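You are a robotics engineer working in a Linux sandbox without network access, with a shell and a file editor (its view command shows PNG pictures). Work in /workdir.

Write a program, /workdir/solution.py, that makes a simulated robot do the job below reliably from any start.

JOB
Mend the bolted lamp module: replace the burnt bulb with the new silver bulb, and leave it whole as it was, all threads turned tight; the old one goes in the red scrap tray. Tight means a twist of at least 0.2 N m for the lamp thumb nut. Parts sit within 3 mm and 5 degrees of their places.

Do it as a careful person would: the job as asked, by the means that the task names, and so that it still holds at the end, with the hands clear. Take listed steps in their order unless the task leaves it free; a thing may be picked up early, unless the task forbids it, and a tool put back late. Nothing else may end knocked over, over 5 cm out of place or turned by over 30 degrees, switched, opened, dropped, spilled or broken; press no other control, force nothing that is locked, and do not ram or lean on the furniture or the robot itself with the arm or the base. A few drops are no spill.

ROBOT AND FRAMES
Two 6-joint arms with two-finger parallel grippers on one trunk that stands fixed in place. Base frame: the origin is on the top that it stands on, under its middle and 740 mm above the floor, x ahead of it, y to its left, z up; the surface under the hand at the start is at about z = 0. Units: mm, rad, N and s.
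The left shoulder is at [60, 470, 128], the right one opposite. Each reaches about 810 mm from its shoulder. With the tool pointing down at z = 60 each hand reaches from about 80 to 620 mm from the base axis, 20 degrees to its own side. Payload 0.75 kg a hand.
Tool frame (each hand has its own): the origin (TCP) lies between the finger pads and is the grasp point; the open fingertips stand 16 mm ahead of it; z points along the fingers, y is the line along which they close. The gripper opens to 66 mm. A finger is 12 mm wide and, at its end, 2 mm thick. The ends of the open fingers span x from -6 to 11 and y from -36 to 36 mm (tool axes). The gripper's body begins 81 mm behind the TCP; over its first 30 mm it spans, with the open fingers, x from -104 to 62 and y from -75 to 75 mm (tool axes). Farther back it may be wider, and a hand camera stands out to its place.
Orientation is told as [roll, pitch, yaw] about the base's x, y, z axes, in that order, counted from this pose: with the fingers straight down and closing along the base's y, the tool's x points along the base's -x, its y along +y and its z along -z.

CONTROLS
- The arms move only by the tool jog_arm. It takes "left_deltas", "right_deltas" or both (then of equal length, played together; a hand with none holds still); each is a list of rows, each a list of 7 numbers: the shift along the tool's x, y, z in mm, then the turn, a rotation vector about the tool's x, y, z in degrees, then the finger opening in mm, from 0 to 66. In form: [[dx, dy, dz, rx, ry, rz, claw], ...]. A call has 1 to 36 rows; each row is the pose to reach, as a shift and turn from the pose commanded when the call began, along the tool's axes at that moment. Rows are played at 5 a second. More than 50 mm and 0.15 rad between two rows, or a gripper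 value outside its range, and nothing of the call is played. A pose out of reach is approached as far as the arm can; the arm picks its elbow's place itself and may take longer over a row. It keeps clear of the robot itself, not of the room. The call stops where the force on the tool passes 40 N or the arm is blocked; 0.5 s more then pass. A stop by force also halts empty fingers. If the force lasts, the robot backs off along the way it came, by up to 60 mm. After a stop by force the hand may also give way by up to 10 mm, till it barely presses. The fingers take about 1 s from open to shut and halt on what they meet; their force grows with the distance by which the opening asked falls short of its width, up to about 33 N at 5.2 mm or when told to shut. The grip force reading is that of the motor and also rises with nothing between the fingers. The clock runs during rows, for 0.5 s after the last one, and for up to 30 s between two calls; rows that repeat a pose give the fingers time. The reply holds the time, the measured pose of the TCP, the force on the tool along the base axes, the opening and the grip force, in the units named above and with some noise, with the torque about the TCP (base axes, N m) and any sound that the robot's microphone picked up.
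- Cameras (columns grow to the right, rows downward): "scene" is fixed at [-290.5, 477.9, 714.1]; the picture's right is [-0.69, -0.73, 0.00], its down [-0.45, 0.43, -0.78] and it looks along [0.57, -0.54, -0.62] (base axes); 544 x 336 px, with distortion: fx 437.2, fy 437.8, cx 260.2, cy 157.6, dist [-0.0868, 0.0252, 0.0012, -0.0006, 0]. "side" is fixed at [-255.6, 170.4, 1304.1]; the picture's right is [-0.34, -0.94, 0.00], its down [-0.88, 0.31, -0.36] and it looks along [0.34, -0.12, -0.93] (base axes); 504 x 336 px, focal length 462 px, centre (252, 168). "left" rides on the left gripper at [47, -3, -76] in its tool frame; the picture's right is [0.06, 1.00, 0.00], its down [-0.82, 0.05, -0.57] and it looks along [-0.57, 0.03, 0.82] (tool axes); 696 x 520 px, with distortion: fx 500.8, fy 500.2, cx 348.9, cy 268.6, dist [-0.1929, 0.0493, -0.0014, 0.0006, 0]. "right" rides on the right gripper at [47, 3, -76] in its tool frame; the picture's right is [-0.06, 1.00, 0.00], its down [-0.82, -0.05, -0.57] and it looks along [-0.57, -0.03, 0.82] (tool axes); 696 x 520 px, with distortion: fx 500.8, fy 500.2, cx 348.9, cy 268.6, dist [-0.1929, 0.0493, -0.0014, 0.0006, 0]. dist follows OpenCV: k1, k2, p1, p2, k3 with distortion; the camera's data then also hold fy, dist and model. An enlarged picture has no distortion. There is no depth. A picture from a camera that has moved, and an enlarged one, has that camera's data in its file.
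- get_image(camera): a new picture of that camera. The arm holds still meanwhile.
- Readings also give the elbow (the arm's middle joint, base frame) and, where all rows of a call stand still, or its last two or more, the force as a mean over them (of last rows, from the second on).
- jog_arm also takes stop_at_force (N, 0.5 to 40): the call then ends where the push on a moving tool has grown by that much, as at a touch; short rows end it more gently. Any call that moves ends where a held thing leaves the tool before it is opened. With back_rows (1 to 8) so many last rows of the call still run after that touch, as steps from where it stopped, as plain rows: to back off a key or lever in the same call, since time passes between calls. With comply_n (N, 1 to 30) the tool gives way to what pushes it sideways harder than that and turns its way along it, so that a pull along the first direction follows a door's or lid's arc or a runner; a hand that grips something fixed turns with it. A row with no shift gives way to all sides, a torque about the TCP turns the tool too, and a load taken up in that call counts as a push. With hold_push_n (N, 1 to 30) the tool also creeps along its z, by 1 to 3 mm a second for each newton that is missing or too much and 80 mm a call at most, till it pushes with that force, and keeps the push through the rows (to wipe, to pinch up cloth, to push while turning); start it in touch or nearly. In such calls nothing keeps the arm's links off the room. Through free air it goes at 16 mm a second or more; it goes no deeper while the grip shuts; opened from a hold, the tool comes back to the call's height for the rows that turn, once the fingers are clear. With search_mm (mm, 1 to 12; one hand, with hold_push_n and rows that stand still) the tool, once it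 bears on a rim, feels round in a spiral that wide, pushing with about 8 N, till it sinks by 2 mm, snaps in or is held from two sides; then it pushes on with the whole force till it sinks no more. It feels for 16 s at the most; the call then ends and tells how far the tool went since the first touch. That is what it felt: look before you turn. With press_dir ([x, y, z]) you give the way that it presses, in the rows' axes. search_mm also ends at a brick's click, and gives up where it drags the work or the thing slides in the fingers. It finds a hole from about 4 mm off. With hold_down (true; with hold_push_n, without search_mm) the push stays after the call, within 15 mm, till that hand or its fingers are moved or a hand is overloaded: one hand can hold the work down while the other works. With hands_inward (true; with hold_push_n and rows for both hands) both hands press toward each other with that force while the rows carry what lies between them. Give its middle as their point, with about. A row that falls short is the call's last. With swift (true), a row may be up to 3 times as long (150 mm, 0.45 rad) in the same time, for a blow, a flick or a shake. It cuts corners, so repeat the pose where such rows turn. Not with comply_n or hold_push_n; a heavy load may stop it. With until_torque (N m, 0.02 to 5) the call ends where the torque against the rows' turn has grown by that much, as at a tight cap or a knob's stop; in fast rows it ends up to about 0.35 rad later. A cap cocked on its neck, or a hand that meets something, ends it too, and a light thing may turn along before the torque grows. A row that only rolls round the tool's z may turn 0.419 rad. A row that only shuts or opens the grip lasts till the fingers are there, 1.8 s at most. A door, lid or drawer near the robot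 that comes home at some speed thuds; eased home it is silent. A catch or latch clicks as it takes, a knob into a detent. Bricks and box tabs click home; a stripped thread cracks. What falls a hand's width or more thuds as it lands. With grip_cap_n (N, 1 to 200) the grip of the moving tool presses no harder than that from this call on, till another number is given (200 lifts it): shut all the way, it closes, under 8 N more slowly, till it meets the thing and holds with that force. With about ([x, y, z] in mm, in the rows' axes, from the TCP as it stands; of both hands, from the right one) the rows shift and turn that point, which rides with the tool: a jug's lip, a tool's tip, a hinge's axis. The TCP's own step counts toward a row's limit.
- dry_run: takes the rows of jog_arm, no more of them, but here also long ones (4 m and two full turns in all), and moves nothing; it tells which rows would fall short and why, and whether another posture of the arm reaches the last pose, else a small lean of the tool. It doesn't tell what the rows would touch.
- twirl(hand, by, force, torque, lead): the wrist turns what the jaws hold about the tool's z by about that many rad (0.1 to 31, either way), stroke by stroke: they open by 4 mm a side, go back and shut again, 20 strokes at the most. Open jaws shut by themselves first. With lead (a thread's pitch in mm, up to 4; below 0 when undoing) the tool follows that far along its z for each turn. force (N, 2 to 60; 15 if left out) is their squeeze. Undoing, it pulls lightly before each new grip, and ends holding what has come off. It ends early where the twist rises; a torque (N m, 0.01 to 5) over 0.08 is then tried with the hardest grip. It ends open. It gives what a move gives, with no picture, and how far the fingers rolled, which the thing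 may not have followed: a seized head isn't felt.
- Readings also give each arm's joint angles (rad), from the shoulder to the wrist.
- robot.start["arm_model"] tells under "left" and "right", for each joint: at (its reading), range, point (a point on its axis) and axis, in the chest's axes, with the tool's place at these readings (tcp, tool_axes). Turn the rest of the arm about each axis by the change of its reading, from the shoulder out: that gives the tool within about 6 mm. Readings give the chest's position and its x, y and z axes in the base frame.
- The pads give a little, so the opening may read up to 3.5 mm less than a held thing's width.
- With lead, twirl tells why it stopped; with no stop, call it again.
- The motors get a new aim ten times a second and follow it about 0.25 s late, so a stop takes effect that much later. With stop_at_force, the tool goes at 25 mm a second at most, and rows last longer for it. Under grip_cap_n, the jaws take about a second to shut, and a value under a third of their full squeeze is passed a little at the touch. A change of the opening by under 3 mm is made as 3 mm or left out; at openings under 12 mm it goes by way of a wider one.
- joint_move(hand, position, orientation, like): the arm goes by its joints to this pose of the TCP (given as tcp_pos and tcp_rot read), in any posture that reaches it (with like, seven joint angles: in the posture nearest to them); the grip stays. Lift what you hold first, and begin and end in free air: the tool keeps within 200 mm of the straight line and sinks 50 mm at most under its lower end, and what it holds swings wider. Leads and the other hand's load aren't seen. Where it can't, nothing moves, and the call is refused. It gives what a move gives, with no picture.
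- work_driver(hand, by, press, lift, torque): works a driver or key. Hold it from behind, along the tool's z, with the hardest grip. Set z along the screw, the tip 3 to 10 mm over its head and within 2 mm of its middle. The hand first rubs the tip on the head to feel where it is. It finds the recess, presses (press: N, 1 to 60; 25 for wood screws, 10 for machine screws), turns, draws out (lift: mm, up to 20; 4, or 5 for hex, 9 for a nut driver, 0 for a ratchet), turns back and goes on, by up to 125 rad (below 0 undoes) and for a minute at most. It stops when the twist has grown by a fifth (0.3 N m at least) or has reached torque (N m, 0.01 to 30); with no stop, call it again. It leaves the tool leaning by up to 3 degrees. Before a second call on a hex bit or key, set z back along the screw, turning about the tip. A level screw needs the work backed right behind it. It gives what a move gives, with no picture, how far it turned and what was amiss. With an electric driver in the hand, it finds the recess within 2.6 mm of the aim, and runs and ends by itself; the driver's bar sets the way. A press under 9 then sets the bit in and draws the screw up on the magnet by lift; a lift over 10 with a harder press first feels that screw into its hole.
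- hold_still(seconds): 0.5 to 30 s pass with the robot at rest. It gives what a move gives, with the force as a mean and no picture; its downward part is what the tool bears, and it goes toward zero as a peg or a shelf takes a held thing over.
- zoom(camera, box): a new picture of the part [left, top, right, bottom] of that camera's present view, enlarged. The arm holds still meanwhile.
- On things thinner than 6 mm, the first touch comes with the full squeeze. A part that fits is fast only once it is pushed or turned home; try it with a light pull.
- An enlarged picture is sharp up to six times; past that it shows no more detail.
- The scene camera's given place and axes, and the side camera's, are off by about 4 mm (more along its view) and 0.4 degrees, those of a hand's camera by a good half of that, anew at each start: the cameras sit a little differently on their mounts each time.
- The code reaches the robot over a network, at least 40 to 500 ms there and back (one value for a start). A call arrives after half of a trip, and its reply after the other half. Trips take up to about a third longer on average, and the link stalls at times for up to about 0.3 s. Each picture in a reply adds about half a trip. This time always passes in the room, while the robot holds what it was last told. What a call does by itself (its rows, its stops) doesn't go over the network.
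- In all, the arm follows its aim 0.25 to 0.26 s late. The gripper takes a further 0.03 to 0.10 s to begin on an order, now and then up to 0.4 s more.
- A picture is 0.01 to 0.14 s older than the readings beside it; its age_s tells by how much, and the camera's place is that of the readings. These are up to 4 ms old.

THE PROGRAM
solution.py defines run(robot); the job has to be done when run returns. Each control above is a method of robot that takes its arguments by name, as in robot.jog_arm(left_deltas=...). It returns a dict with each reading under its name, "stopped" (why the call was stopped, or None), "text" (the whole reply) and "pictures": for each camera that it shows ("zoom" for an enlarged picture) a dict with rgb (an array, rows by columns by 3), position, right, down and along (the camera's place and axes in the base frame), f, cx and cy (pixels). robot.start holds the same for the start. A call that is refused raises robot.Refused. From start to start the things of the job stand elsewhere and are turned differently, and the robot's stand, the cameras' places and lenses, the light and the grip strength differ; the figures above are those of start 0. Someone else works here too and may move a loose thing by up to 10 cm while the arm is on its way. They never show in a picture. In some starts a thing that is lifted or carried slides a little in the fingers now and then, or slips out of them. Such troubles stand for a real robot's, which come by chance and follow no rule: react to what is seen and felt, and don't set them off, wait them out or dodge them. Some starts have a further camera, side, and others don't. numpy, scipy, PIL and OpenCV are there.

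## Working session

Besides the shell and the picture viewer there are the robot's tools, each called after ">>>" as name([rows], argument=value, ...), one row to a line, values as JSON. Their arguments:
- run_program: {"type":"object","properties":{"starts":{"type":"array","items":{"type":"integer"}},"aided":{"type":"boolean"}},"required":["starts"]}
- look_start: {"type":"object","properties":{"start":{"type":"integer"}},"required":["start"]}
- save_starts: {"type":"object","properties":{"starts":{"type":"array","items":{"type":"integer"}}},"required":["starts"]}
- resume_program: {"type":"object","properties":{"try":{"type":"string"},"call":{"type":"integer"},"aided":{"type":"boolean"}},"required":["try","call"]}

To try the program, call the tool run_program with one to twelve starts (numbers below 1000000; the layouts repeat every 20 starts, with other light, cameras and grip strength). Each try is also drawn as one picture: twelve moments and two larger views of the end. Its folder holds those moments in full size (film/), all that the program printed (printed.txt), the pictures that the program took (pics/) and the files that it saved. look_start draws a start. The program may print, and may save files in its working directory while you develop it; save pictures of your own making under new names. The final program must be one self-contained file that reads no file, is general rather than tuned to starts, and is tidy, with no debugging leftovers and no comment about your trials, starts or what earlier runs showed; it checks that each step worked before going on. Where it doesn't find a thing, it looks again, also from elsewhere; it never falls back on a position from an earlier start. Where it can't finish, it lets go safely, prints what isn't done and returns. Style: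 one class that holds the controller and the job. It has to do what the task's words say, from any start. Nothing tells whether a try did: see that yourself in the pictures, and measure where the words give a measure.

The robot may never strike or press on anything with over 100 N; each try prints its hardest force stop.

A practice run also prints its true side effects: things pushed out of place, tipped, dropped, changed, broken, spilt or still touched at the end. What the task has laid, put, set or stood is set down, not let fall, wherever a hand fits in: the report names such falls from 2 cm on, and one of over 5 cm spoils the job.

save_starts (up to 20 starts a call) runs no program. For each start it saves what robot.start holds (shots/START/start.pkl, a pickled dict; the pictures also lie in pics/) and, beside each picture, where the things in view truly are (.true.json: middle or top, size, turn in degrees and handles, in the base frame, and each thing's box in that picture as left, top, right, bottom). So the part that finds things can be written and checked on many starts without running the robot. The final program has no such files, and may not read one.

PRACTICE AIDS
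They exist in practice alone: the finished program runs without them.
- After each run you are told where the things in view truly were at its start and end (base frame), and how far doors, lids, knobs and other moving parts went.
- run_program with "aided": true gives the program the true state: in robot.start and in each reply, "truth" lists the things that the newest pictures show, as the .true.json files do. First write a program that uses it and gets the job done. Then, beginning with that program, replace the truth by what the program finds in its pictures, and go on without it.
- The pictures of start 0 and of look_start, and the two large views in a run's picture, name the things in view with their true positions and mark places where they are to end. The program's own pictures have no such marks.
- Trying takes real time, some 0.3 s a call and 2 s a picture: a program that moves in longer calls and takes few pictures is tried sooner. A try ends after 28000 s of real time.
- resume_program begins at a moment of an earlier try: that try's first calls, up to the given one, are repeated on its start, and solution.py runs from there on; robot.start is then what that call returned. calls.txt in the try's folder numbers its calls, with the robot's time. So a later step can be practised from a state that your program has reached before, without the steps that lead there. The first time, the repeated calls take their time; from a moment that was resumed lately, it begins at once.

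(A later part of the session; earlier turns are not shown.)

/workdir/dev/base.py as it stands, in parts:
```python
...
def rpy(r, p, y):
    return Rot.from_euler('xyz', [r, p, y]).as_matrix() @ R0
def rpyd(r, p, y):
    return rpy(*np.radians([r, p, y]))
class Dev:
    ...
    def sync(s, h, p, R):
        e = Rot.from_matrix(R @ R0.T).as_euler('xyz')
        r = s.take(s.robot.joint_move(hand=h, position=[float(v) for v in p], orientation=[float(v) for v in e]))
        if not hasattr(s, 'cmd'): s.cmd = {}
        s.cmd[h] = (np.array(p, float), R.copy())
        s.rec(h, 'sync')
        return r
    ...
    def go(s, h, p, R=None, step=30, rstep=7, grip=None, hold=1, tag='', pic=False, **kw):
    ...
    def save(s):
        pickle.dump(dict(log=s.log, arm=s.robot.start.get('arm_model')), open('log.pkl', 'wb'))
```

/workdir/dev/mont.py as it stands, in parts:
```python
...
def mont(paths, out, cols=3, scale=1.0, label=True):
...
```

View /workdir/view/a.png

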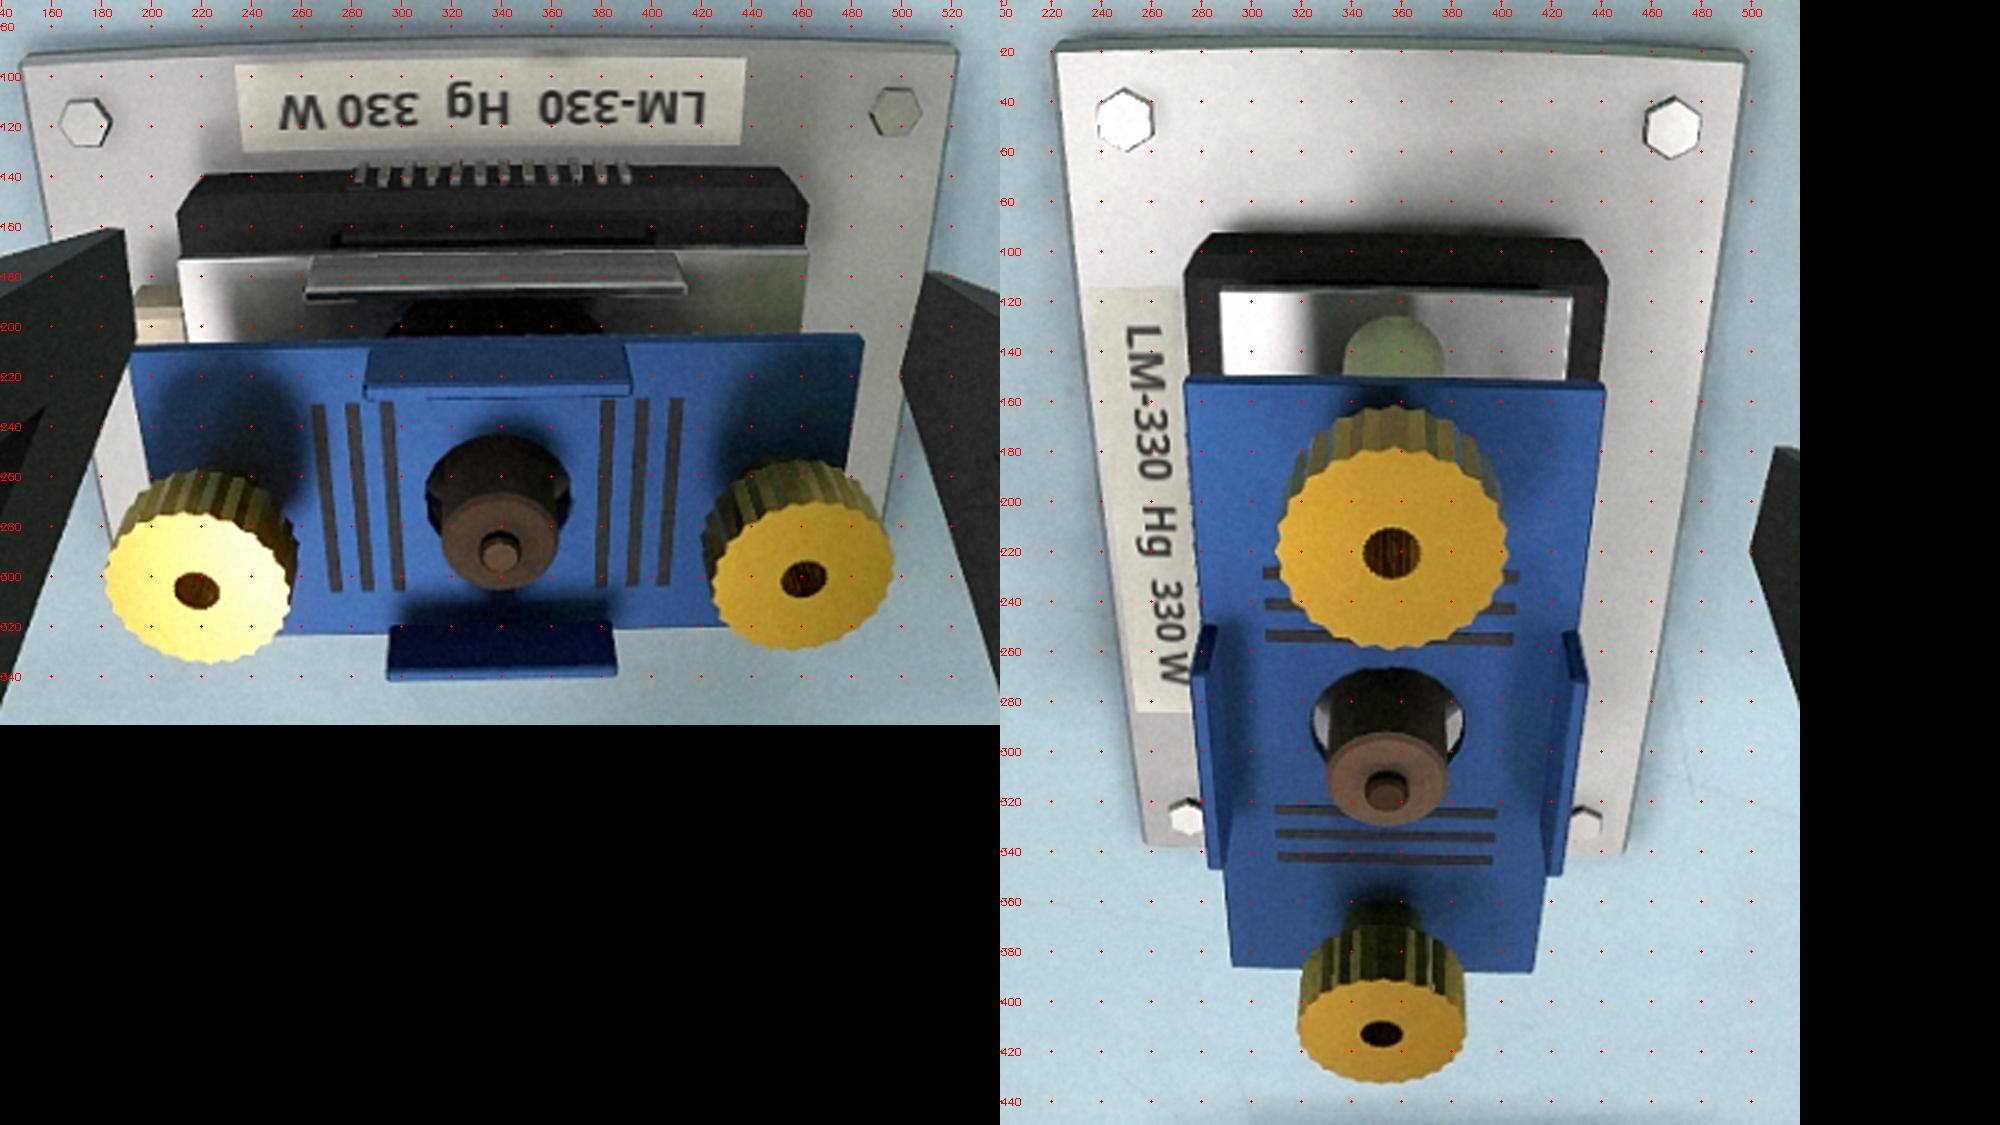

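```bash
cd /workdir; cat > dev/ba0.py <<'EOF'
import json, numpy as np, cv2
from scipy.optimize import least_squares
from scipy.spatial.transform import Rotation as Rot
np.set_printoptions(precision=2, suppress=True, linewidth=200)
P='runs/003_start0/pics/'
A=lambda X,Y:(140+X/2.5-.5,70+Y/2.5-.5); B=lambda X,Y:(200+(X-1000)/2.5-.5,Y/2.5-.5)
obs=[]
def o(i,n,sx,sy,X,Y): obs.append((i,n,sx,sy,(A,B)[i](X,Y)))
o(0,'nut',0,-1,197,591);o(0,'nut',0,1,803,579);o(0,'sh',-1,-1,131,347);o(0,'sh',-1,1,864,336)
o(0,'pl',-1,-1,21,60);o(0,'pl',-1,1,959,45);o(0,'bolt',-1,-1,84,122);o(0,'bolt',-1,1,896,112)
o(0,'cl',-1,-1,179,260);o(0,'cl',-1,1,808,250);o(0,'pin',0,0,501,556)
o(0,'lab1',-1,-1,236,65);o(0,'lab1',-1,1,746,57);o(0,'lab2',-1,-1,243,152);o(0,'lab2',-1,1,740,142)
o(0,'hb',-1,-1,203,175);o(0,'hb',-1,1,779,167);o(0,'ht',-1,-1,177,213);o(0,'ht',-1,1,808,205)
o(0,'tab',-1,-1,363,392);o(0,'tab',-1,1,632,388);o(0,'tab',1,-1,387,678);o(0,'tab',1,1,617,674)
o(0,'ctab',-1,-1,305,296);o(0,'ctab',-1,1,686,289)
o(0,'s3',-1,-1,318,404);o(0,'s3',1,-1,335,591);o(0,'s3',-1,1,677,398);o(0,'s3',1,1,663,586)
o(0,'s2',-1,-1,352,403);o(0,'s2',1,-1,367,590);o(0,'s2',-1,1,643,399);o(0,'s2',1,1,632,586)
o(0,'s1',-1,-1,386,402);o(0,'s1',1,-1,398,590);o(0,'s1',-1,1,608,400);o(0,'s1',1,1,601,587)
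o(1,'s1',-1,-1,1275,809);o(1,'s1',1,-1,1497,813);o(1,'s2',-1,-1,1276,833);o(1,'s2',1,-1,1495,837);o(1,'s3',-1,-1,1278,856);o(1,'s3',1,-1,1493,860)
o(1,'nut',0,1,1392,552);o(1,'nut',0,-1,1382,1034)
o(1,'sh',-1,1,1184,383);o(1,'sh',1,1,1605,390);o(1,'sh',-1,-1,1231,966);o(1,'sh',1,-1,1533,972)
o(1,'pl',-1,1,1055,52);o(1,'pl',1,1,1745,63);o(1,'pl',-1,-1,1143,844);o(1,'pl',1,-1,1625,854)
o(1,'bolt',-1,1,1125,121);o(1,'bolt',1,1,1671,130);o(1,'bolt',-1,-1,1185,819);o(1,'bolt',1,-1,1586,827)
o(1,'cl',-1,1,1220,292);o(1,'cl',1,1,1573,297);o(1,'pin',0,0,1387,795)
o(1,'hb',-1,1,1212,233);o(1,'hb',1,1,1582,239);o(1,'ht',-1,1,1184,272);o(1,'ht',1,1,1608,280)
o(1,'tab',-1,1,1199,671);o(1,'tab',1,1,1581,678);o(1,'tab',-1,-1,1215,868);o(1,'tab',1,-1,1555,874)
o(1,'lab1',-1,1,1088,286);o(1,'lab1',-1,-1,1135,712)
init=dict(nut=(0,42,90),sh=(24,53,68),pl=(50,80,4),bolt=(40,70,7),cl=(24,53,33),pin=(0,0,80),lab1=(48,50,4),lab2=(35,50,4),hb=(30,55,4),ht=(30,55,24),tab=(25,17,80),ctab=(25,30,47),s1=(15,16,68),s2=(15,21,68),s3=(15,26,68))
names=list(init)
cams=[json.load(open(P+n+'.json')) for n in('012_left','021_left')]
def proj(c,x,X):
    R=np.array([c['right'],c['down'],c['along']])@Rot.from_rotvec(x[:3]).as_matrix().T
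    p=R@(X+[250,50,0]-np.array(c['position'])-x[3:]); a,b=p[:2]/p[2]; r=a*a+b*b
    k1,k2,p1,p2,_=c['dist']; g=1+k1*r+k2*r*r
    return np.array([c['f']*(a*g+2*p1*a*b+p2*(r+2*a*a))+c['cx'],c['fy']*(b*g+p1*(r+2*b*b)+2*p2*a*b)+c['cy']])
def res(x):
    D={n:x[12+3*k:15+3*k] for k,n in enumerate(names)}
    r=[proj(cams[i],x[6*i:6*i+6],D[n]*[sx,sy,1])-uv for i,n,sx,sy,uv in obs]
    r+=[(D['nut']-init['nut'])*10,[10*(D['lab2'][2]-D['pl'][2]),10*(D['ctab'][2]-47)]]+[(D[n]-init[n])*.01 for n in names]
    return np.concatenate(r)
s=least_squares(res,np.r_[np.zeros(12),np.concatenate([init[n] for n in names])],loss='soft_l1')
print(np.degrees(s.x[:3]),s.x[3:6],np.degrees(s.x[6:9]),s.x[9:12]); print(np.sqrt(np.mean(s.fun**2)))
for k,n in enumerate(names): print(n,s.x[12+3*k:15+3*k])
EOF
python3 dev/ba0.py
```

```text
[ 0.01  2.31 -3.31] [1.38 5.13 7.38] [ 0.36  1.13 -3.07] [3.92 3.87 5.76]
0.3348707663115146
nut [ 0. 42. 90.]
sh [26.2  52.81 67.11]
pl [55.12 84.58  3.34]
bolt [43.73 73.66  6.43]
cl [26.1  53.06 31.62]
pin [-0.   -0.   82.69]
lab1 [52.6  45.41  4.64]
lab2 [36.24 45.76  3.34]
hb [31.29 53.94  1.81]
ht [32.2  54.02 25.35]
tab [24.96 17.86 79.51]
ctab [25.35 29.84 47.  ]
s1 [16.96 16.16 67.58]
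s2 [16.96 21.17 67.53]
s3 [16.97 26.17 67.55]
```

```bash
cd /workdir; cat > dev/vis.py <<'EOF'
import cv2
import numpy as np
from scipy.spatial.transform import Rotation

# ---------------------------------------------------------------- poses

def pose(position=(0, 0, 0), turn=None):
    """A 4 x 4 pose from a position and a rotation matrix."""
    out = np.eye(4)
    out[:3, 3] = position
    if turn is not None:
        out[:3, :3] = turn
    return out


def rot(axes, degrees):
    return Rotation.from_euler(axes, degrees, degrees=True).as_matrix()


def nudge(x):
    """The pose made of a shift x[:3] (mm) and a rotation vector x[3:] (degrees)."""
    return pose(x[:3], Rotation.from_rotvec(x[3:], degrees=True).as_matrix())


def unnudge(T):
    return np.r_[T[:3, 3], Rotation.from_matrix(T[:3, :3]).as_rotvec(degrees=True)]


def inv(T):
    return pose(-T[:3, :3].T @ T[:3, 3], T[:3, :3].T)


def carry(T, points):
    return np.asarray(points, float) @ T[:3, :3].T + T[:3, 3]


# ---------------------------------------------------------------- shapes
# A shape holds sampled edges (point, tangent), lathed walls whose outline depends on the view
# (x, y, z, radius, slope), and convex solids (rows of outward normal and offset) that hide edges.

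def shape(edges=(), walls=(), solids=()):
    return dict(edges=np.reshape(edges, (-1, 6)), walls=np.reshape(walls, (-1, 5)), solids=list(solids))


def join(*parts):
    return shape(np.vstack([p['edges'] for p in parts]), np.vstack([p['walls'] for p in parts]),
                 [s for p in parts for s in p['solids']])


def lines(corners, step=2.0, closed=True):
    corners = np.array(corners, float)
    ends = np.roll(corners, -1, axis=0)
    edges = []
    for a, b in list(zip(corners, ends))[:None if closed else -1]:
        length = np.linalg.norm(b - a)
        count = max(1, round(length / step))
        edges += [np.r_[a + (b - a) * (k + 0.5) / count, (b - a) / length] for k in range(count)]
    return shape(edges)


def rectangle(xs, ys, z, step=2.0):
    return lines([(xs[0], ys[0], z), (xs[1], ys[0], z), (xs[1], ys[1], z), (xs[0], ys[1], z)], step)


def ring(radius, z, at=(0, 0), step=1.5):
    a = np.linspace(0, 2 * np.pi, max(8, round(2 * np.pi * radius / step)), endpoint=False)
    c, s, zero = np.cos(a), np.sin(a), 0 * a
    return shape(np.c_[at[0] + radius * c, at[1] + radius * s, z + zero, -s, c, zero])


def hull(points):
    from scipy.spatial import ConvexHull
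    return shape(solids=[np.unique(ConvexHull(points).equations.round(6), axis=0)])


def slab(xs, ys, zs):
    return hull([(x, y, z) for x in xs for y in ys for z in zs])


def box(xs, ys, zs, step=2.0):
    uprights = [lines([(x, y, zs[0]), (x, y, zs[1])], step, False) for x in xs for y in ys]
    return join(slab(xs, ys, zs), rectangle(xs, ys, zs[0], step), rectangle(xs, ys, zs[1], step), *uprights)


def lathe(profile, at=(0, 0), step=1.5):
    """A convex turned body from (radius, z) pairs that rise in z."""
    walls = []
    for (r0, z0), (r1, z1) in zip(profile, profile[1:]):
        count = max(1, round(np.hypot(r1 - r0, z1 - z0) / step))
        walls += [(*at, z0 + (z1 - z0) * t, r0 + (r1 - r0) * t, (r1 - r0) / (z1 - z0))
                  for t in (np.arange(count) + 0.5) / count]
    angles = np.linspace(0, 2 * np.pi, 16, endpoint=False)
    corners = [(at[0] + r * np.cos(a), at[1] + r * np.sin(a), z) for r, z in profile for a in angles]
    return join(shape(walls=walls), hull(corners))


def drum(radius, zs, at=(0, 0), step=1.5):
    return join(lathe([(radius, zs[0]), (radius, zs[1])], at, step), *[ring(radius, z, at, step) for z in zs])


# ---------------------------------------------------------------- pictures

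def project(picture, points):
    """Pixels of points given in the camera's frame."""
    depth = np.maximum(points[..., 2], 1.0)
    a, b = points[..., 0] / depth, points[..., 1] / depth
    if 'dist' in picture:
        k1, k2, p1, p2, k3 = picture['dist']
        rr = np.minimum(a * a + b * b, 1.5)
        gain = 1 + rr * (k1 + rr * (k2 + rr * k3))
        a, b = (a * gain + 2 * p1 * a * b + p2 * (rr + 2 * a * a),
                b * gain + p1 * (rr + 2 * b * b) + 2 * p2 * a * b)
    return np.stack([picture['f'] * a + picture['cx'], picture.get('fy', picture['f']) * b + picture['cy']], -1)


def camera_pose(picture):
    axes = np.array([picture['right'], picture['down'], picture['along']], float).T
    return pose(picture['position'], Rotation.from_matrix(axes).as_matrix())


def hidden(points, bodies, margin=0.0):
    """Which points (camera frame) lie behind the solids of the bodies: (shape, pose in the camera's frame)."""
    out = np.zeros(len(points), bool)
    for body, T in bodies:
        back = inv(T)
        eye, ends = back[:3, 3], carry(back, points)
        for planes in body['solids']:
            start = planes[:, :3] @ eye + planes[:, 3] - margin
            rise = (ends - eye) @ planes[:, :3].T
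            t = -start / np.where(np.abs(rise) < 1e-9, 1e-9, rise)
            enter = np.where(rise < 0, t, 0).max(1)
            leave = np.where(rise > -1e-9, t, 1).min(1)
            out |= np.maximum(enter, 0) < np.minimum(leave, 1)
    return out


def outline(picture, bodies, blockers=()):
    """Points and tangents (camera frame) of the bodies' edges that the camera sees."""
    points, tangents = [], []
    for body, T in bodies:
        edges = [body['edges']]
        x, y, z, radius, slope = body['walls'].T
        eye = inv(T)[:3, 3]
        cosine = (radius + slope * (eye[2] - z)) / np.maximum(np.hypot(eye[0] - x, eye[1] - y), 1e-6)
        for side in (-1, 1):
            a = np.arctan2(eye[1] - y, eye[0] - x) + side * np.arccos(np.clip(cosine, -1, 1))
            c, s = np.cos(a), np.sin(a)
            edges.append(np.c_[x + radius * c, y + radius * s, z, slope * c, slope * s, 1 + 0 * a][np.abs(cosine) < 0.9])
        edges = np.vstack(edges)
        points.append(carry(T, edges[:, :3]))
        tangents.append(edges[:, 3:] @ T[:3, :3].T)
    points, tangents = np.vstack(points), np.vstack(tangents)
    pixels = project(picture, points)
    length = np.linalg.norm(project(picture, points + tangents) - pixels, axis=1)
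    rows, columns = picture['rgb'].shape[:2]
    keep = ((points[:, 2] > 20) & (pixels > 4).all(1) & (pixels < (columns - 5, rows - 5)).all(1)
            & (length * points[:, 2] > 0.25 * picture['f']))
    points, tangents = points[keep], tangents[keep]
    keep = ~hidden(points, bodies, -0.08) & ~hidden(points, blockers, 1.0)
    return points[keep], tangents[keep]


def edge_normals(picture, points, tangents):
    pixels = project(picture, points)
    along = project(picture, points + 0.1 * tangents) - pixels
    along /= np.maximum(np.linalg.norm(along, axis=-1, keepdims=True), 1e-9)
    return pixels, np.stack([-along[..., 1], along[..., 0]], -1)


def toned(picture):
    """The picture with its darks opened up, and the level of its grain."""
    if 'toned' not in picture:
        tone = cv2.GaussianBlur(np.float32(picture['rgb'] / 255.0) ** 0.75 * 255, (0, 0), 0.6)
        picture['toned'] = tone
        picture['grain'] = float(np.median(np.linalg.norm(np.diff(cv2.blur(tone, (1, 5)), axis=1), axis=2)))
    return picture['toned'], picture['grain']


def edge_candidates(picture, pixels, normals, reach):
    """Offsets along the normals at which the colour changes fastest, and how clear each is (0 to 1)."""
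    tone, grain = toned(picture)
    offsets = np.arange(-reach - 1, reach + 1.01, 0.5)
    along = np.c_[normals[:, 1], -normals[:, 0]]
    profile = 0
    for shift in (-2, -1, 0, 1, 2):
        grid = np.float32((pixels + shift * along)[:, None] + offsets[None, :, None] * normals[:, None])
        profile = profile + cv2.remap(tone, grid, None, cv2.INTER_LINEAR, borderMode=cv2.BORDER_REPLICATE) / 5
    slope = np.linalg.norm(profile[:, 2:] - profile[:, :-2], axis=2)
    left, mid, right = slope[:, :-2], slope[:, 1:-1], slope[:, 2:]
    place = offsets[2:-2] + 0.25 * np.clip((left - right) / np.minimum(left - 2 * mid + right, -1e-6), -1, 1)
    excess = np.maximum(mid - 2.0 * grain, 0) * ((mid >= left) & (mid > right))
    clear = excess / (excess + 3.0 + 2.0 * grain)
    best = np.argsort(-clear, axis=1)[:, :6]
    return np.take_along_axis(place, best, 1), np.take_along_axis(clear, best, 1)


def fit(picture, bodies, frame, spread, blockers=(), start=None, reach=(8, 4, 2.5)):
    """Move the bodies, given in a frame that is given in the camera's, until their edges lie on the picture's.

    spread is how far (mm and degrees, in that frame) they may plausibly be off. Returns the move,
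    the share of the edges that were found, and their number.
    """
    spread = np.maximum(np.asarray(spread, float), 1e-3)
    move = np.eye(4) if start is None else start
    score = count = 0
    for width in reach:
        T = frame @ move
        points, tangents = outline(picture, [(b, T @ B) for b, B in bodies], blockers)
        count = len(points)
        if count < 12:
            return move, 0.0, count
        pixels, normals = edge_normals(picture, points, tangents)
        place, clear = edge_candidates(picture, pixels, normals, width + 1)
        local = carry(inv(T), points)
        base = project(picture, points)
        slopes = np.stack([((project(picture, carry(T @ nudge(0.01 * e), local)) - base) * normals).sum(1) * 100
                           for e in np.eye(6)], 1)
        step, offset = np.zeros(6), unnudge(move)
        for blur in np.geomspace(width / 2, max(width / 5, 0.55), 8):
            miss = place - (slopes @ step)[:, None]
            near = clear ** 2 * np.exp(-0.5 * (miss / blur) ** 2)
            weight = near / (near.sum(1, keepdims=True) + 0.08) / (3 * blur ** 2)
            normal = slopes.T @ (slopes * weight.sum(1)[:, None]) + np.diag(spread ** -2)
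            step = np.linalg.solve(normal, slopes.T @ (weight * place).sum(1) - offset / spread ** 2)
        move = move @ nudge(step)
        miss = place - (slopes @ step)[:, None]
        score = float((clear * np.exp(-0.5 * (miss / 0.9) ** 2)).max(1).mean())
    return move, score, count


def edge_maps(picture, slack):
    """For eight directions: how clear an edge of that direction is within slack pixels."""
    key = ('maps', slack)
    if key not in picture:
        tone, grain = toned(picture)
        tone = cv2.GaussianBlur(tone, (0, 0), 0.8)
        gx, gy = (cv2.Sobel(tone, -1, 1 - k, k, scale=0.125) for k in (0, 1))
        xx, xy, yy = (gx * gx).sum(2), (gx * gy).sum(2), (gy * gy).sum(2)
        excess = np.maximum(np.sqrt(np.hypot(xx - yy, 2 * xy)) - 1.5 * grain, 0)
        clear, angle = excess / (excess + 3.0 + 1.5 * grain), np.arctan2(2 * xy, xx - yy)
        disc = cv2.getStructuringElement(cv2.MORPH_ELLIPSE, (2 * slack + 1,) * 2)
        maps = [cv2.dilate(clear * np.maximum(np.cos(angle - k * np.pi / 4), 0) ** 3, disc) for k in range(8)]
        picture[key] = np.pad(np.stack([cv2.GaussianBlur(m, (0, 0), slack / 2) for m in maps]), ((0, 0), (1, 1), (1, 1)))
    return picture[key]


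def lattice(spans, steps):
    """All moves on a grid: per axis (shift, then turn) a half span and a step."""
    axes = [np.arange(-(s // d), s // d + 1) * d if s else [0.0] for s, d in zip(spans, steps)]
    return np.stack(np.meshgrid(*axes, indexing='ij'), -1).reshape(-1, 6)


def search(picture, bodies, frame, moves, spread, blockers=(), slack=3, tries=5):
    """Like fit, but begun from the most promising of many moves (rows as for nudge)."""
    points, tangents = outline(picture, [(b, frame @ B) for b, B in bodies], blockers)
    if len(points) < 12:
        return np.eye(4), 0.0, len(points)
    pick = np.linspace(0, len(points) - 1, min(len(points), 160)).astype(int)
    local, heading = carry(inv(frame), points[pick]), tangents[pick] @ frame[:3, :3]
    maps = edge_maps(picture, slack)
    scores, middles = [], []
    for chunk in np.array_split(moves, len(moves) // 2000 + 1):
        turns = np.float32(frame[:3, :3] @ Rotation.from_rotvec(chunk[:, 3:], degrees=True).as_matrix()).transpose(0, 2, 1)
        pixels, normals = edge_normals(picture, np.float32(local) @ turns + np.float32(carry(frame, chunk[:, :3]))[:, None],
                                       np.float32(heading) @ turns)
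        way = np.rint(np.arctan2(normals[..., 1], normals[..., 0]) * 8 / np.pi).astype(int) % 8
        cell = np.clip(np.rint(pixels) + 1, 0, (maps.shape[2] - 1, maps.shape[1] - 1)).astype(int)
        scores.append(maps[way, cell[..., 1], cell[..., 0]].mean(1))
        middles.append(pixels[:, ::20])
    scores, middles = np.concatenate(scores), np.concatenate(middles)
    results = []
    for _ in range(tries):
        best = np.argmax(scores)
        if scores[best] <= 0:
            break
        results.append(fit(picture, bodies, frame, spread, blockers, nudge(moves[best]), (2 * slack + 2, 5, 3, 2.5)))
        scores[np.linalg.norm(middles - middles[best], axis=2).mean(1) < 1.5 * slack] = 0
    return max(results, key=lambda r: r[1] * min(r[2], len(points)), default=(np.eye(4), 0.0, 0))
EOF
cat > dev/dbg.py <<'EOF'
import json, pickle, cv2, numpy as np
from vis import *
np.set_printoptions(precision=2, suppress=True, linewidth=200)
def load(path):
    p=json.load(open(path[:-4]+'.json')); p['rgb']=cv2.imread(path)[:,:,::-1].copy(); return p
def draw(pic, bodies, blockers=(), s=2, im=None, col=(0,0,255), box=None):
    if im is None: im=cv2.resize(pic['rgb'][:,:,::-1],None,fx=s,fy=s,interpolation=cv2.INTER_CUBIC)
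    P,T=outline(pic,bodies,blockers)
    for u,v in project(pic,P):
        cv2.circle(im,(int(round(((u+.5)*s-.5)*8)),int(round(((v+.5)*s-.5)*8))),7,col,-1,cv2.LINE_AA,3)
    return im
EOF
cat > dev/models.py <<'EOF'
from vis import *
BASE = join(
    box((-55, 55), (-85, 85), (0, 4), 3),
    *[ring(4.6, 7, (x, y), 3) for x in (-44, 44) for y in (-74, 74)],
    rectangle((-52.5, -36.5), (-45.5, 45.5), 4, 3),
    box((-32, 32), (-54, 54), (4, 25)),
    slab((-12, 12), (-70, -54), (4, 18)))
SHIELD = join(
    box((-26, 26), (-53, 53), (0, 3)), ring(11, 3),
    *[box((x - 1, x + 1), (-18, 18), (3, 15)) for x in (-25, 25)],
    *[rectangle((-17, 17), (s * y - 1, s * y + 1), 3, 3) for y in (16, 21, 26) for s in (-1, 1)])
CLAMP = join(box((-26, 26), (-53, 53), (0, 3)), *[box((x - 1, x + 1), (-30, 30), (3, 17)) for x in (-25, 25)])
NUT = join(drum(12.7, (10, 22)), drum(7, (0, 10)), ring(3.2, 22))
SLEEVE = join(drum(7.5, (0, 32)), ring(4, 32))
BULB = join(box((-25, 25), (-25, 25), (0, 4)), lathe([(21,4),(18,20),(9,36)]), drum(8, (36, 56)), drum(3, (56, 59)))
WHOLE=[(BASE,pose()),(SHIELD,pose((0,0,65))),(CLAMP,pose((0,0,30))),(BULB,pose((0,0,24)))]+[(NUT,pose((0,y,68))) for y in(-42,42)]+[(SLEEVE,pose((0,y,33))) for y in(-42,42)]
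EOF
cat > dev/an2.py <<'EOF'
import sys,time; sys.path.insert(0,'dev')
from dbg import *; from models import *; from base import rpy; from mont import mont
D=pickle.load(open('runs/004_start0/log.pkl','rb'))
F=[(hull([(x,s*y,z) for x,y,z in[(-6,33,16),(6,33,16),(-6,35,16),(6,35,16),(-20,33,-60),(20,33,-60),(-20,65,-60),(20,65,-60)]]),pose()) for s in(-1,1)]
out=[];ims=[]
for k,e in enumerate(D['log']):
    if e['pic'] is None: continue
    pic=e['pic']; tool=pose(e['left_tcp_pos'],rpy(*e['left_tcp_rot'])); C=camera_pose(pic)
    CT=inv(C)@tool
    bl=[(b,CT@B) for b,B in F]
    M=inv(C)@pose((250,50,0))
    bodies=[(b,M@B) for b,B in WHOLE]
    t=time.time()
    mv,sc,n=search(pic,bodies,np.eye(4),lattice((0,0,8,7,7,6),(1,1,8,.6,.6,2)),(15,15,15,6,6,6),bl)
    Ctrue=pose((250,50,0))@inv(mv@M)
    tt=Ctrue@CT
    err=np.r_[tt[:3,3]-tool[:3,3],unnudge(tt@inv(tool))[3:]]
    print(k,e['tag'],'%.2f'%sc,n,'%.1fs'%(time.time()-t),err,np.degrees(e['left_tcp_rot']),'%.2f'%pic['grain'])
    out.append(dict(k=k,tool=tool,true=tt,q=e['left_joint angles'],cmd=e['cmd'],score=sc,M=mv@M))
    if len(out) in (1,15,20,30): ims.append(draw(pic,F and [(b,mv@B) for b,B in bodies],bl,s=1.4))
mont(ims,'view/a.png',2)
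pickle.dump(out,open('dev/poses4.pkl','wb'))
EOF
python3 dev/an2.py
```

```text
5 c 0.62 1368 0.8s [-2.46  2.73  5.23 -0.07  1.84 -3.35] [ 0.4   0.   -0.23] 1.41
11 lin0 0.60 1323 0.7s [-2.49  2.39  5.37 -0.11  1.73 -3.33] [ 0.92  0.17 -0.11] 1.42
17 lin0 0.61 1345 0.7s [-2.2   2.28  5.18  0.04  1.88 -3.23] [ 1.32  0.4  -0.11] 1.43
23 lin0 0.60 1380 0.7s [-2.36  1.87  5.42  0.22  2.04 -3.09] [ 2.01  0.63 -0.23] 1.42
26 lin0 0.60 1348 0.7s [-2.54  2.27  5.42  0.06  1.99 -3.19] [ 1.49  0.52 -0.11] 1.42
32 lin1 0.60 1308 0.7s [-2.16  2.08  5.31 -0.06  2.05 -3.23] [ 2.41  0.8  -0.11] 1.44
38 lin1 0.62 1345 0.7s [-2.23  2.59  5.11 -0.11  1.86 -3.35] [ 0.69  0.17 -0.23] 1.42
44 lin1 0.61 1341 0.7s [-2.32  2.    5.44  0.19  1.88 -3.2 ] [ 0.69  0.17 -0.11] 1.39
47 lin1 0.60 1356 0.7s [-2.07  2.08  5.29  0.04  2.01 -3.16] [ 2.52  0.8  -0.11] 1.43
53 lin2 0.59 1348 0.7s [-2.21  2.41  5.33  0.06  2.03 -3.23] [ 2.81  0.86 -0.11] 1.42
59 lin2 0.59 1353 0.8s [-2.25  2.43  5.5  -0.05  2.   -3.26] [2.01 0.69 0.  ] 1.43
65 lin2 0.61 1335 0.7s [-2.3   2.15  5.19  0.13  1.95 -3.15] [1.6  0.52 0.  ] 1.40
68 lin2 0.60 1330 0.7s [-2.38  2.14  5.23 -0.01  1.95 -3.26] [2.29 0.8  0.  ] 1.42
69 rnd 0.60 990 0.7s [-2.57  1.17  3.82  0.66  1.64 -2.91] [-1.09 -6.59 18.68] 1.62
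70 rnd 0.62 1441 0.7s [-2.04  1.92  5.31 -0.32  1.71 -3.62] [ 4.18  4.18 15.07] 1.46
71 rnd 0.59 1151 0.7s [-1.05  0.41  4.94 -0.31  0.97 -3.25] [-4.98  7.73 50.02] 1.47
72 rnd 0.57 1197 0.7s [-2.58  3.13  4.33  0.82  1.19 -2.78] [  0.17  -5.39 -27.73] 1.51
73 rnd 0.66 1401 0.7s [-1.7   1.09  6.36 -0.82  1.12 -3.51] [-0.97 14.67 16.21] 1.34
74 rnd 0.58 1422 0.7s [-2.14  1.7   4.91  0.47  1.94 -3.32] [-0.8  -4.81 26.07] 1.55
75 rnd 0.62 1344 0.7s [-1.47  2.11  6.49 -1.02  2.17 -3.42] [ 6.99 13.46 -1.6 ] 1.35
76 rnd 0.62 1407 0.7s [-1.79  1.68  5.78  0.14  1.99 -3.33] [-0.23  1.43 13.18] 1.49
77 rnd 0.69 1168 0.7s [-1.37  4.08  5.07 -0.19  1.86 -3.28] [  5.27  10.71 -58.16] 1.43
78 rnd 0.63 1307 0.7s [-1.87  3.77  6.08 -0.51  1.51 -3.47] [ -3.61   4.13 -22.98] 1.39
79 rnd 0.61 1406 0.7s [-2.22  3.35  4.38  0.24  1.55 -3.13] [ -2.86  -4.07 -13.58] 1.49
80 rnd 0.58 1232 0.7s [-2.61  3.56  3.69  0.23  1.35 -2.92] [  7.1    1.03 -42.  ] 1.48
81 rnd 0.61 1163 0.7s [-2.64  2.74  5.13 -0.27  2.12 -3.22] [ 8.02  3.84 -8.59] 1.42
82 rnd 0.67 1274 0.7s [-0.82  0.43  5.75 -0.75  1.15 -3.4 ] [ 0.4   8.59 62.8 ] 1.37
83 rnd 0.64 1358 0.7s [-2.08  1.71  6.77 -0.14  2.29 -3.22] [  5.9    9.68 -11.12] 1.40
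84 rnd 0.66 1119 0.6s [-1.34  0.78  5.31 -0.64  2.29 -3.53] [ 8.19 -8.02 59.42] 1.35
85 rnd 0.65 1400 0.7s [-1.15  3.69  5.36 -0.25  2.5  -3.24] [  8.19  14.78 -48.59] 1.40
86 rnd 0.60 1242 0.7s [-1.52  0.68  5.   -0.43  2.24 -3.36] [ 7.79 -2.12 42.11] 1.44
87 rnd 0.63 841 0.6s [-1.52  4.23  4.96 -0.05  1.55 -3.24] [  3.61   6.82 -64.11] 1.44
88 rnd 0.62 1008 0.7s [-1.24  0.86  6.7  -1.61  1.27 -3.42] [ 2.69 12.66 36.1 ] 1.38
89 rnd 0.62 1285 0.7s [-1.53  2.95  6.11 -1.24  1.72 -3.43] [  0.8   16.27 -21.03] 1.39
90 rnd 0.61 1250 0.7s [-1.4   0.94  4.05  0.12  1.86 -3.24] [-3.55 -5.39 54.2 ] 1.45
91 rnd 0.63 1284 0.7s [-1.53  0.91  4.79 -0.21  1.85 -3.36] [ 1.6  -1.72 43.37] 1.48
92 rnd 0.63 1454 0.7s [-0.38  0.78  5.2  -0.31  1.58 -3.43] [-1.32  3.72 64.17] 1.38
93 rnd 0.62 1311 0.7s [-2.58  2.38  5.28  0.97  2.37 -2.8 ] [  8.59  -5.79 -12.89] 1.50
94 rnd 0.63 1503 0.7s [-1.49  4.58  4.35 -0.11  0.72 -3.13] [ -1.89  -3.9  -68.87] 1.47
95 rnd 0.59 1240 0.7s [-0.77  0.3   4.93 -0.36  0.7  -3.23] [-5.21 11.23 62.17] 1.42
96 rnd 0.61 1157 0.7s [-2.14  1.79  5.51 -0.74  2.03 -3.29] [ 8.42 10.08 -0.97] 1.38
97 rnd 0.61 1641 0.7s [-1.11  1.19  4.86 -0.14  1.65 -3.63] [ 0.69 -0.29 53.34] 1.39
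98 rnd 0.62 1457 0.7s [-0.82  0.81  5.92 -1.    1.54 -3.62] [ 7.28  5.9  53.29] 1.36
99 rnd 0.59 1498 0.7s [-1.25  0.92  4.23  0.28  1.87 -3.42] [-2.92 -4.98 50.31] 1.45
100 rnd 0.62 1323 0.7s [-2.08  1.98  5.68  0.16  2.43 -3.09] [  8.59   6.13 -14.21] 1.45
101 rnd 0.62 1378 0.7s [-1.66  1.2   6.77 -0.85  1.25 -3.22] [-4.18 15.18  3.61] 1.32
102 rnd 0.56 1132 0.7s [-0.62 -0.    4.92 -0.4   1.87 -3.32] [ 2.12 -1.2  67.04] 1.44
103 rnd 0.59 1167 0.7s [-1.35  1.02  6.27 -1.35  1.62 -3.31] [ 3.9 14.5 11.4] 1.40
104 rnd 0.59 1534 0.7s [-1.92  4.61  3.75  0.04  0.89 -3.22] [ -0.69  -4.3  -44.63] 1.47
105 rnd 0.63 1487 0.7s [-1.38  1.12  5.85 -0.82  0.83 -3.65] [ 0.11 12.09 52.14] 1.31
106 rnd 0.67 1254 0.7s [-0.77  3.84  6.34 -1.08  1.71 -3.37] [ -6.7   14.32 -59.3 ] 1.43
107 rnd 0.61 1291 0.7s [-2.04  0.76  5.74 -0.45  1.15 -3.33] [-0.23  8.37 24.47] 1.41
108 rnd 0.63 1628 0.8s [-1.7   4.29  4.2   0.18  1.32 -3.15] [  1.49  -1.32 -57.01] 1.44
109 rnd 0.67 1274 0.7s [-2.26  2.39  5.55  0.44  2.11 -3.03] [  7.73  11.23 -44.52] 1.40
110 rnd 0.59 1425 0.7s [-1.89  3.04  5.79 -0.15  2.66 -3.68] [ 7.33 -6.53 21.49] 1.51
111 rnd 0.60 1188 0.7s [-0.32  0.06  5.36 -0.73  1.84 -3.51] [ 5.33  2.18 68.81] 1.41
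112 rnd 0.59 1307 0.7s [-1.36  0.66  6.01 -1.02  1.67 -3.45] [ 7.22  9.8  29.79] 1.40
113 rnd 0.57 1249 0.7s [-2.04  2.85  5.59 -0.57  1.55 -3.38] [  0.92   6.3  -18.62] 1.44
```

View /workdir/view/a.png

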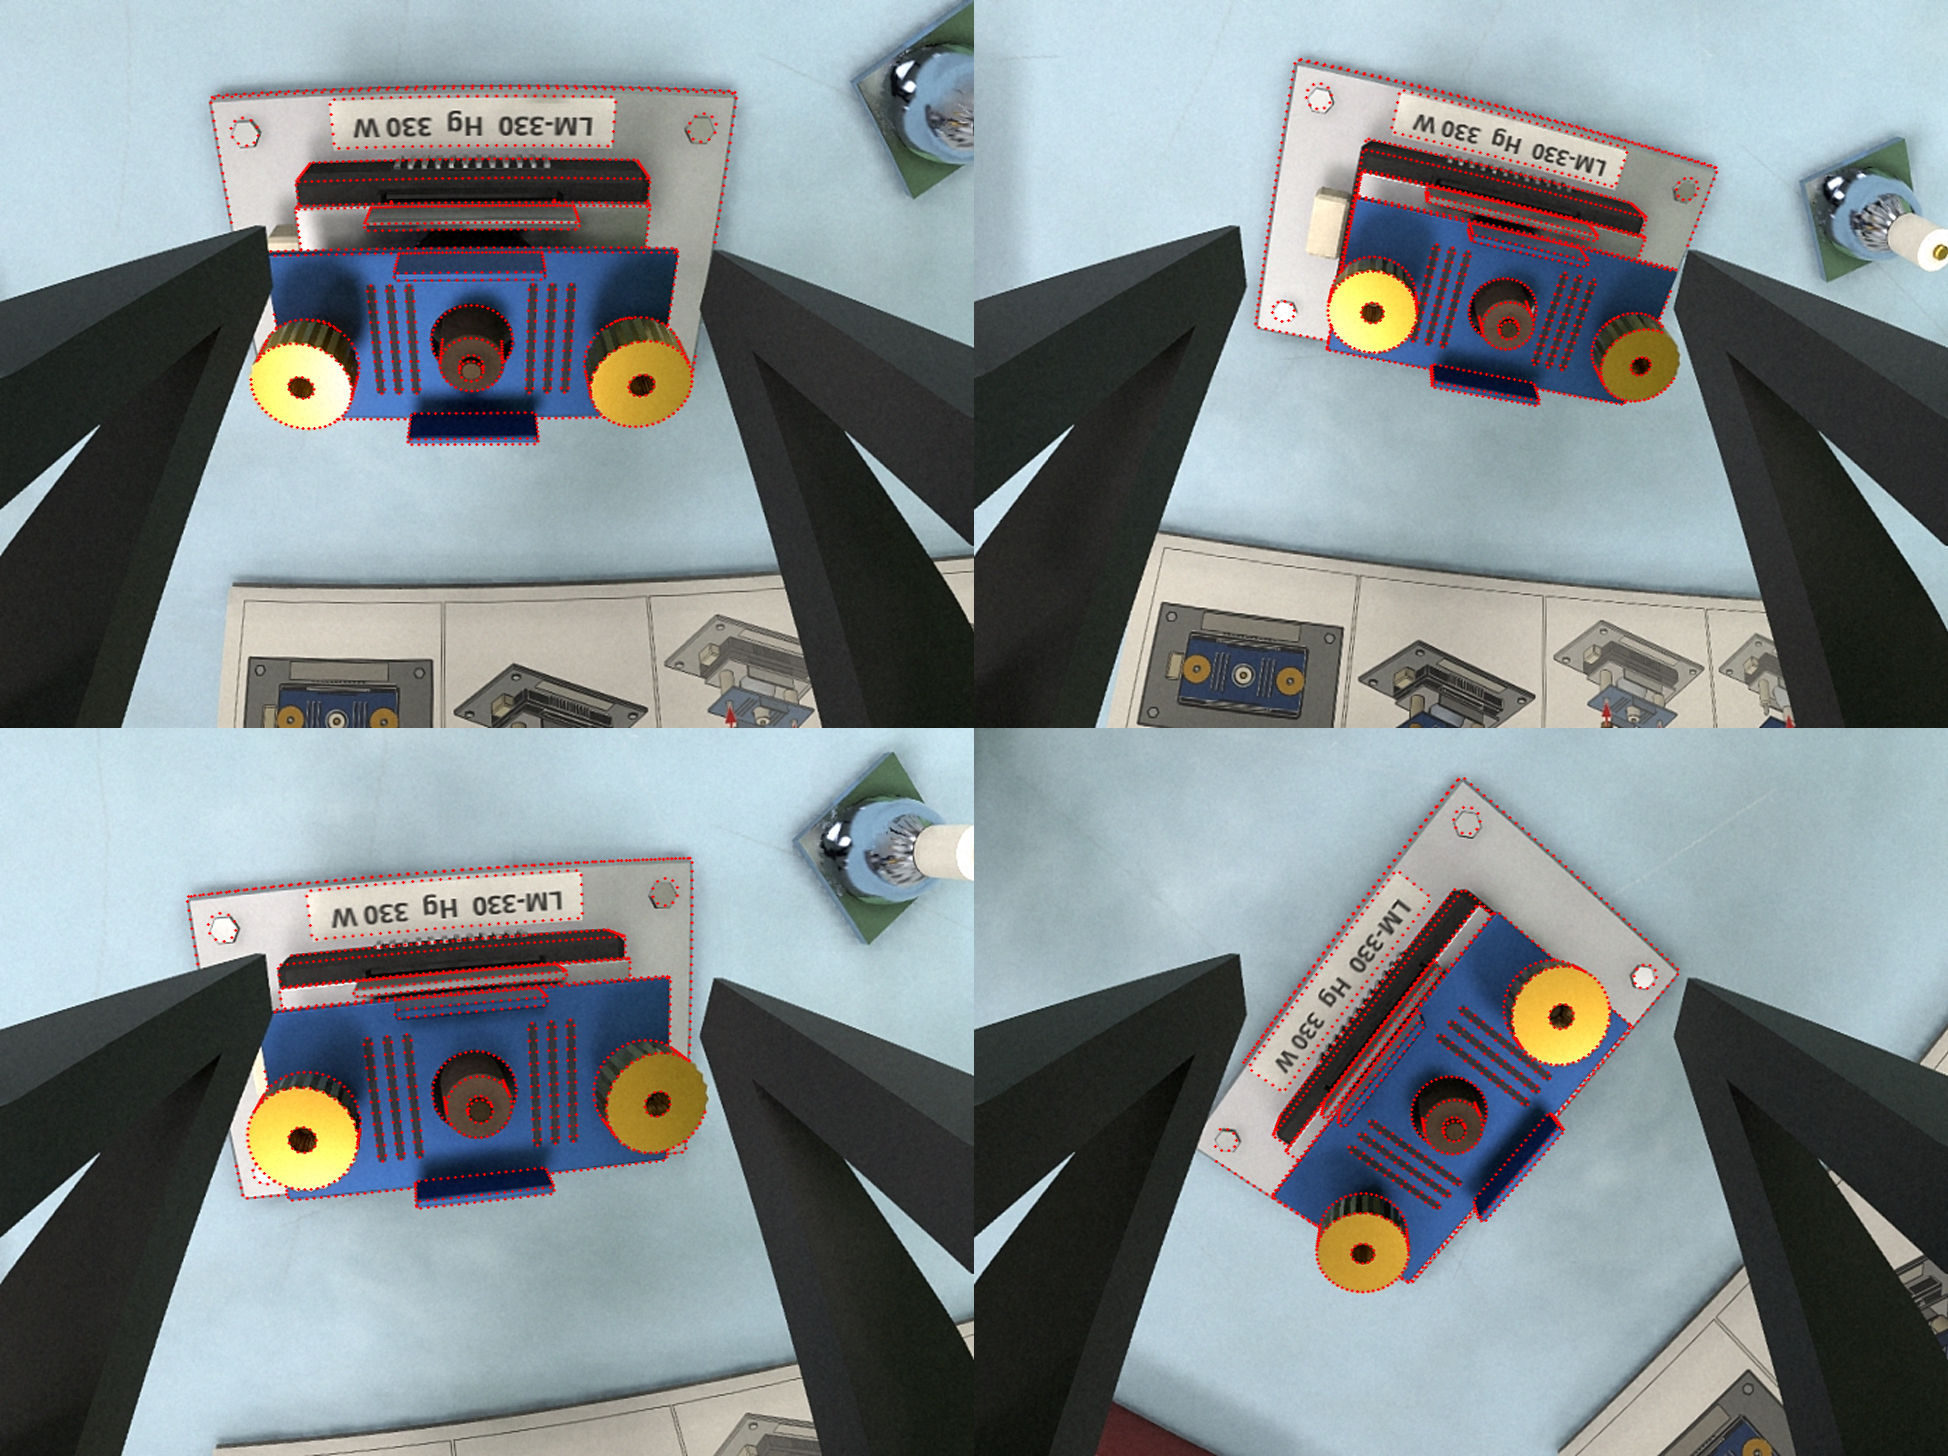

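```bash
cd /workdir; cat > dev/an3.py <<'EOF'
import sys; sys.path.insert(0,'dev')
from dbg import *; from kin import *; from base import rpy
from scipy.optimize import least_squares
D=pickle.load(open('runs/004_start0/log.pkl','rb')); O=pickle.load(open('dev/poses4.pkl','rb'))
K=Kin(D['arm']['left'])
rows=[]
for o in O:
    q=K.ik(o['tool'][:3,3],o['tool'][:3,:3],np.array(o['q'])[IDX]); qc=K.ik(*o['cmd'],q)
    p,R,J=K.fk(q,True)
    e=np.r_[o['true'][:3,3]-p,np.radians(unnudge(o['true']@inv(o['tool']))[3:])]
    rows.append((q,qc,p,R,J,e))
W=np.diag([1,1,1,200,200,200.])
def run(name,feat):
    A=np.vstack([W@feat(*r[:5]) for r in rows]); b=np.concatenate([W@r[5] for r in rows])
    x=np.linalg.solve(A.T@A+1e-3*np.eye(A.shape[1]),A.T@b); r=(b-A@x).reshape(-1,6)
    print(name,'rms',r.std(0)*[1,1,1,.286,.286,.286],'\n   x',x)
    return r
mount=lambda R: np.block([[R,np.zeros((3,3))],[np.zeros((3,3)),R*np.pi/180]])
d=np.pi/180
run('const',lambda q,qc,p,R,J: np.diag([1,1,1,d,d,d]))
run('joint',lambda q,qc,p,R,J: J*d)
run('joint+mount',lambda q,qc,p,R,J: np.c_[J*d,mount(R)])
run('joint+mount+shift',lambda q,qc,p,R,J: np.c_[J*d,mount(R),np.eye(6)[:,:3]])
run('joint+mount+shift+scale',lambda q,qc,p,R,J: np.c_[J*d,mount(R),np.eye(6)[:,:3],J*d*(q-rows[0][0])])
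run('joint+mount+shift+lag',lambda q,qc,p,R,J: np.c_[J*d,mount(R),np.eye(6)[:,:3],J*(qc-q)])
r=run('joint+mount+shift+scale+lag',lambda q,qc,p,R,J: np.c_[J*d,mount(R),np.eye(6)[:,:3],J*d*(q-rows[0][0]),J*(qc-q)])
r=run('joint+mount+shift+scale+lag+grav',lambda q,qc,p,R,J: np.c_[J*d,mount(R),np.eye(6)[:,:3],J*d*(q-rows[0][0]),J*(qc-q),J*d*(J[2]-100*(R[0,2]*J[4]-R[1,2]*J[3])*-1)/200])
EOF
python3 dev/an3.py
```

```text
const rms [0.6  1.19 0.72 0.52 0.44 0.19] 
   x [-1.76  2.03  5.31 -0.24  1.73 -3.29]
joint rms [0.56 1.31 0.41 0.23 0.26 0.09] 
   x [-0.54 -0.31 -0.48  1.52  1.3  -4.01]
joint+mount rms [0.24 0.37 0.45 0.19 0.18 0.09] 
   x [-0.68 -0.33 -0.12  1.37  0.71 -2.08  2.21  0.17 -1.72 -0.29  0.26  2.07]
joint+mount+shift rms [0.24 0.36 0.44 0.19 0.18 0.09] 
   x [-0.56 -0.19 -0.31  1.38  0.76 -2.01  2.27  0.05 -2.03 -0.29  0.26  2.01  0.74  1.12 -0.18]
joint+mount+shift+scale rms [0.22 0.36 0.43 0.19 0.17 0.09] 
   x [-0.57 -0.01 -0.47  1.4   0.75 -2.01  2.3   0.07 -1.55 -0.3   0.25  2.01  0.56  1.86  0.88 -0.42  0.01  0.07 -0.48 -0.09 -0.04]
joint+mount+shift+lag rms [0.24 0.36 0.44 0.19 0.18 0.09] 
   x [-0.55 -0.19 -0.32  1.38  0.76 -2.01  2.28  0.05 -1.85 -0.29  0.26  2.01  0.78  1.14 -0.02 -0.07  0.   -0.01 -0.11 -0.04 -0.08]
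joint+mount+shift+scale+lag rms [0.21 0.36 0.43 0.19 0.17 0.09] 
   x [-0.57  0.01 -0.49  1.4   0.75 -2.01  2.3   0.07 -1.57 -0.3   0.25  2.01  0.53  1.94  0.91 -0.41  0.01  0.1  -0.53 -0.05 -0.03 -0.02  0.   -0.01  0.03 -0.02
 -0.04]
joint+mount+shift+scale+lag+grav rms [0.21 0.35 0.41 0.19 0.17 0.09] 
   x [-0.58  1.42 -2.35  1.39  0.55 -2.02  2.35  0.05 -0.51 -0.31  0.27  2.01  0.03  3.16  3.74 -0.52  0.72  0.3   0.32  0.37 -0.04 -0.02  0.   -0.01  0.04 -0.01
 -0.03  0.    0.5  -1.18 -2.02 -0.56 -0.18]
```

```bash
cd /workdir; cat > dev/e3.py <<'EOF'
def run(robot):
    d = Dev(robot)
    rng=np.random.default_rng(0)
    d.sync('right', [250,-300,260], rpyd(0,0,0))
    d.sync('left', [250,250,260], rpyd(0,0,0))
    for h,sg in(('left',1),('right',-1)):
        for k in range(40):
            while True:
                p=np.array([rng.uniform(120,290),sg*rng.uniform(-60,320),rng.uniform(130,240)])
                r=np.hypot(p[0]-60,p[1]-sg*470)
                if 230<r<520 and np.hypot(*p[:2])>200: break
            d.go(h,p,rpyd(rng.uniform(-6,6),rng.uniform(-6,6),rng.uniform(-40,40)),tag='rnd',hold=2)
        d.go(h,[50,sg*230,200],rpyd(0,0,-sg*0),tag='rnd',hold=2)
        d.go(h,[100,sg*250,130],rpyd(0,20,0),tag='rnd',hold=2)
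        for g in (66,50,26,14,0):
            d.go(h,d.cmd[h][0],grip=g,hold=6,tag='grip',pic=True)
        d.go(h,[250,sg*300,260],rpyd(0,0,0),grip=66,tag='rnd',hold=2)
    d.save()
EOF
cat dev/base.py dev/e3.py > solution.py
```

```text
(no output)
```

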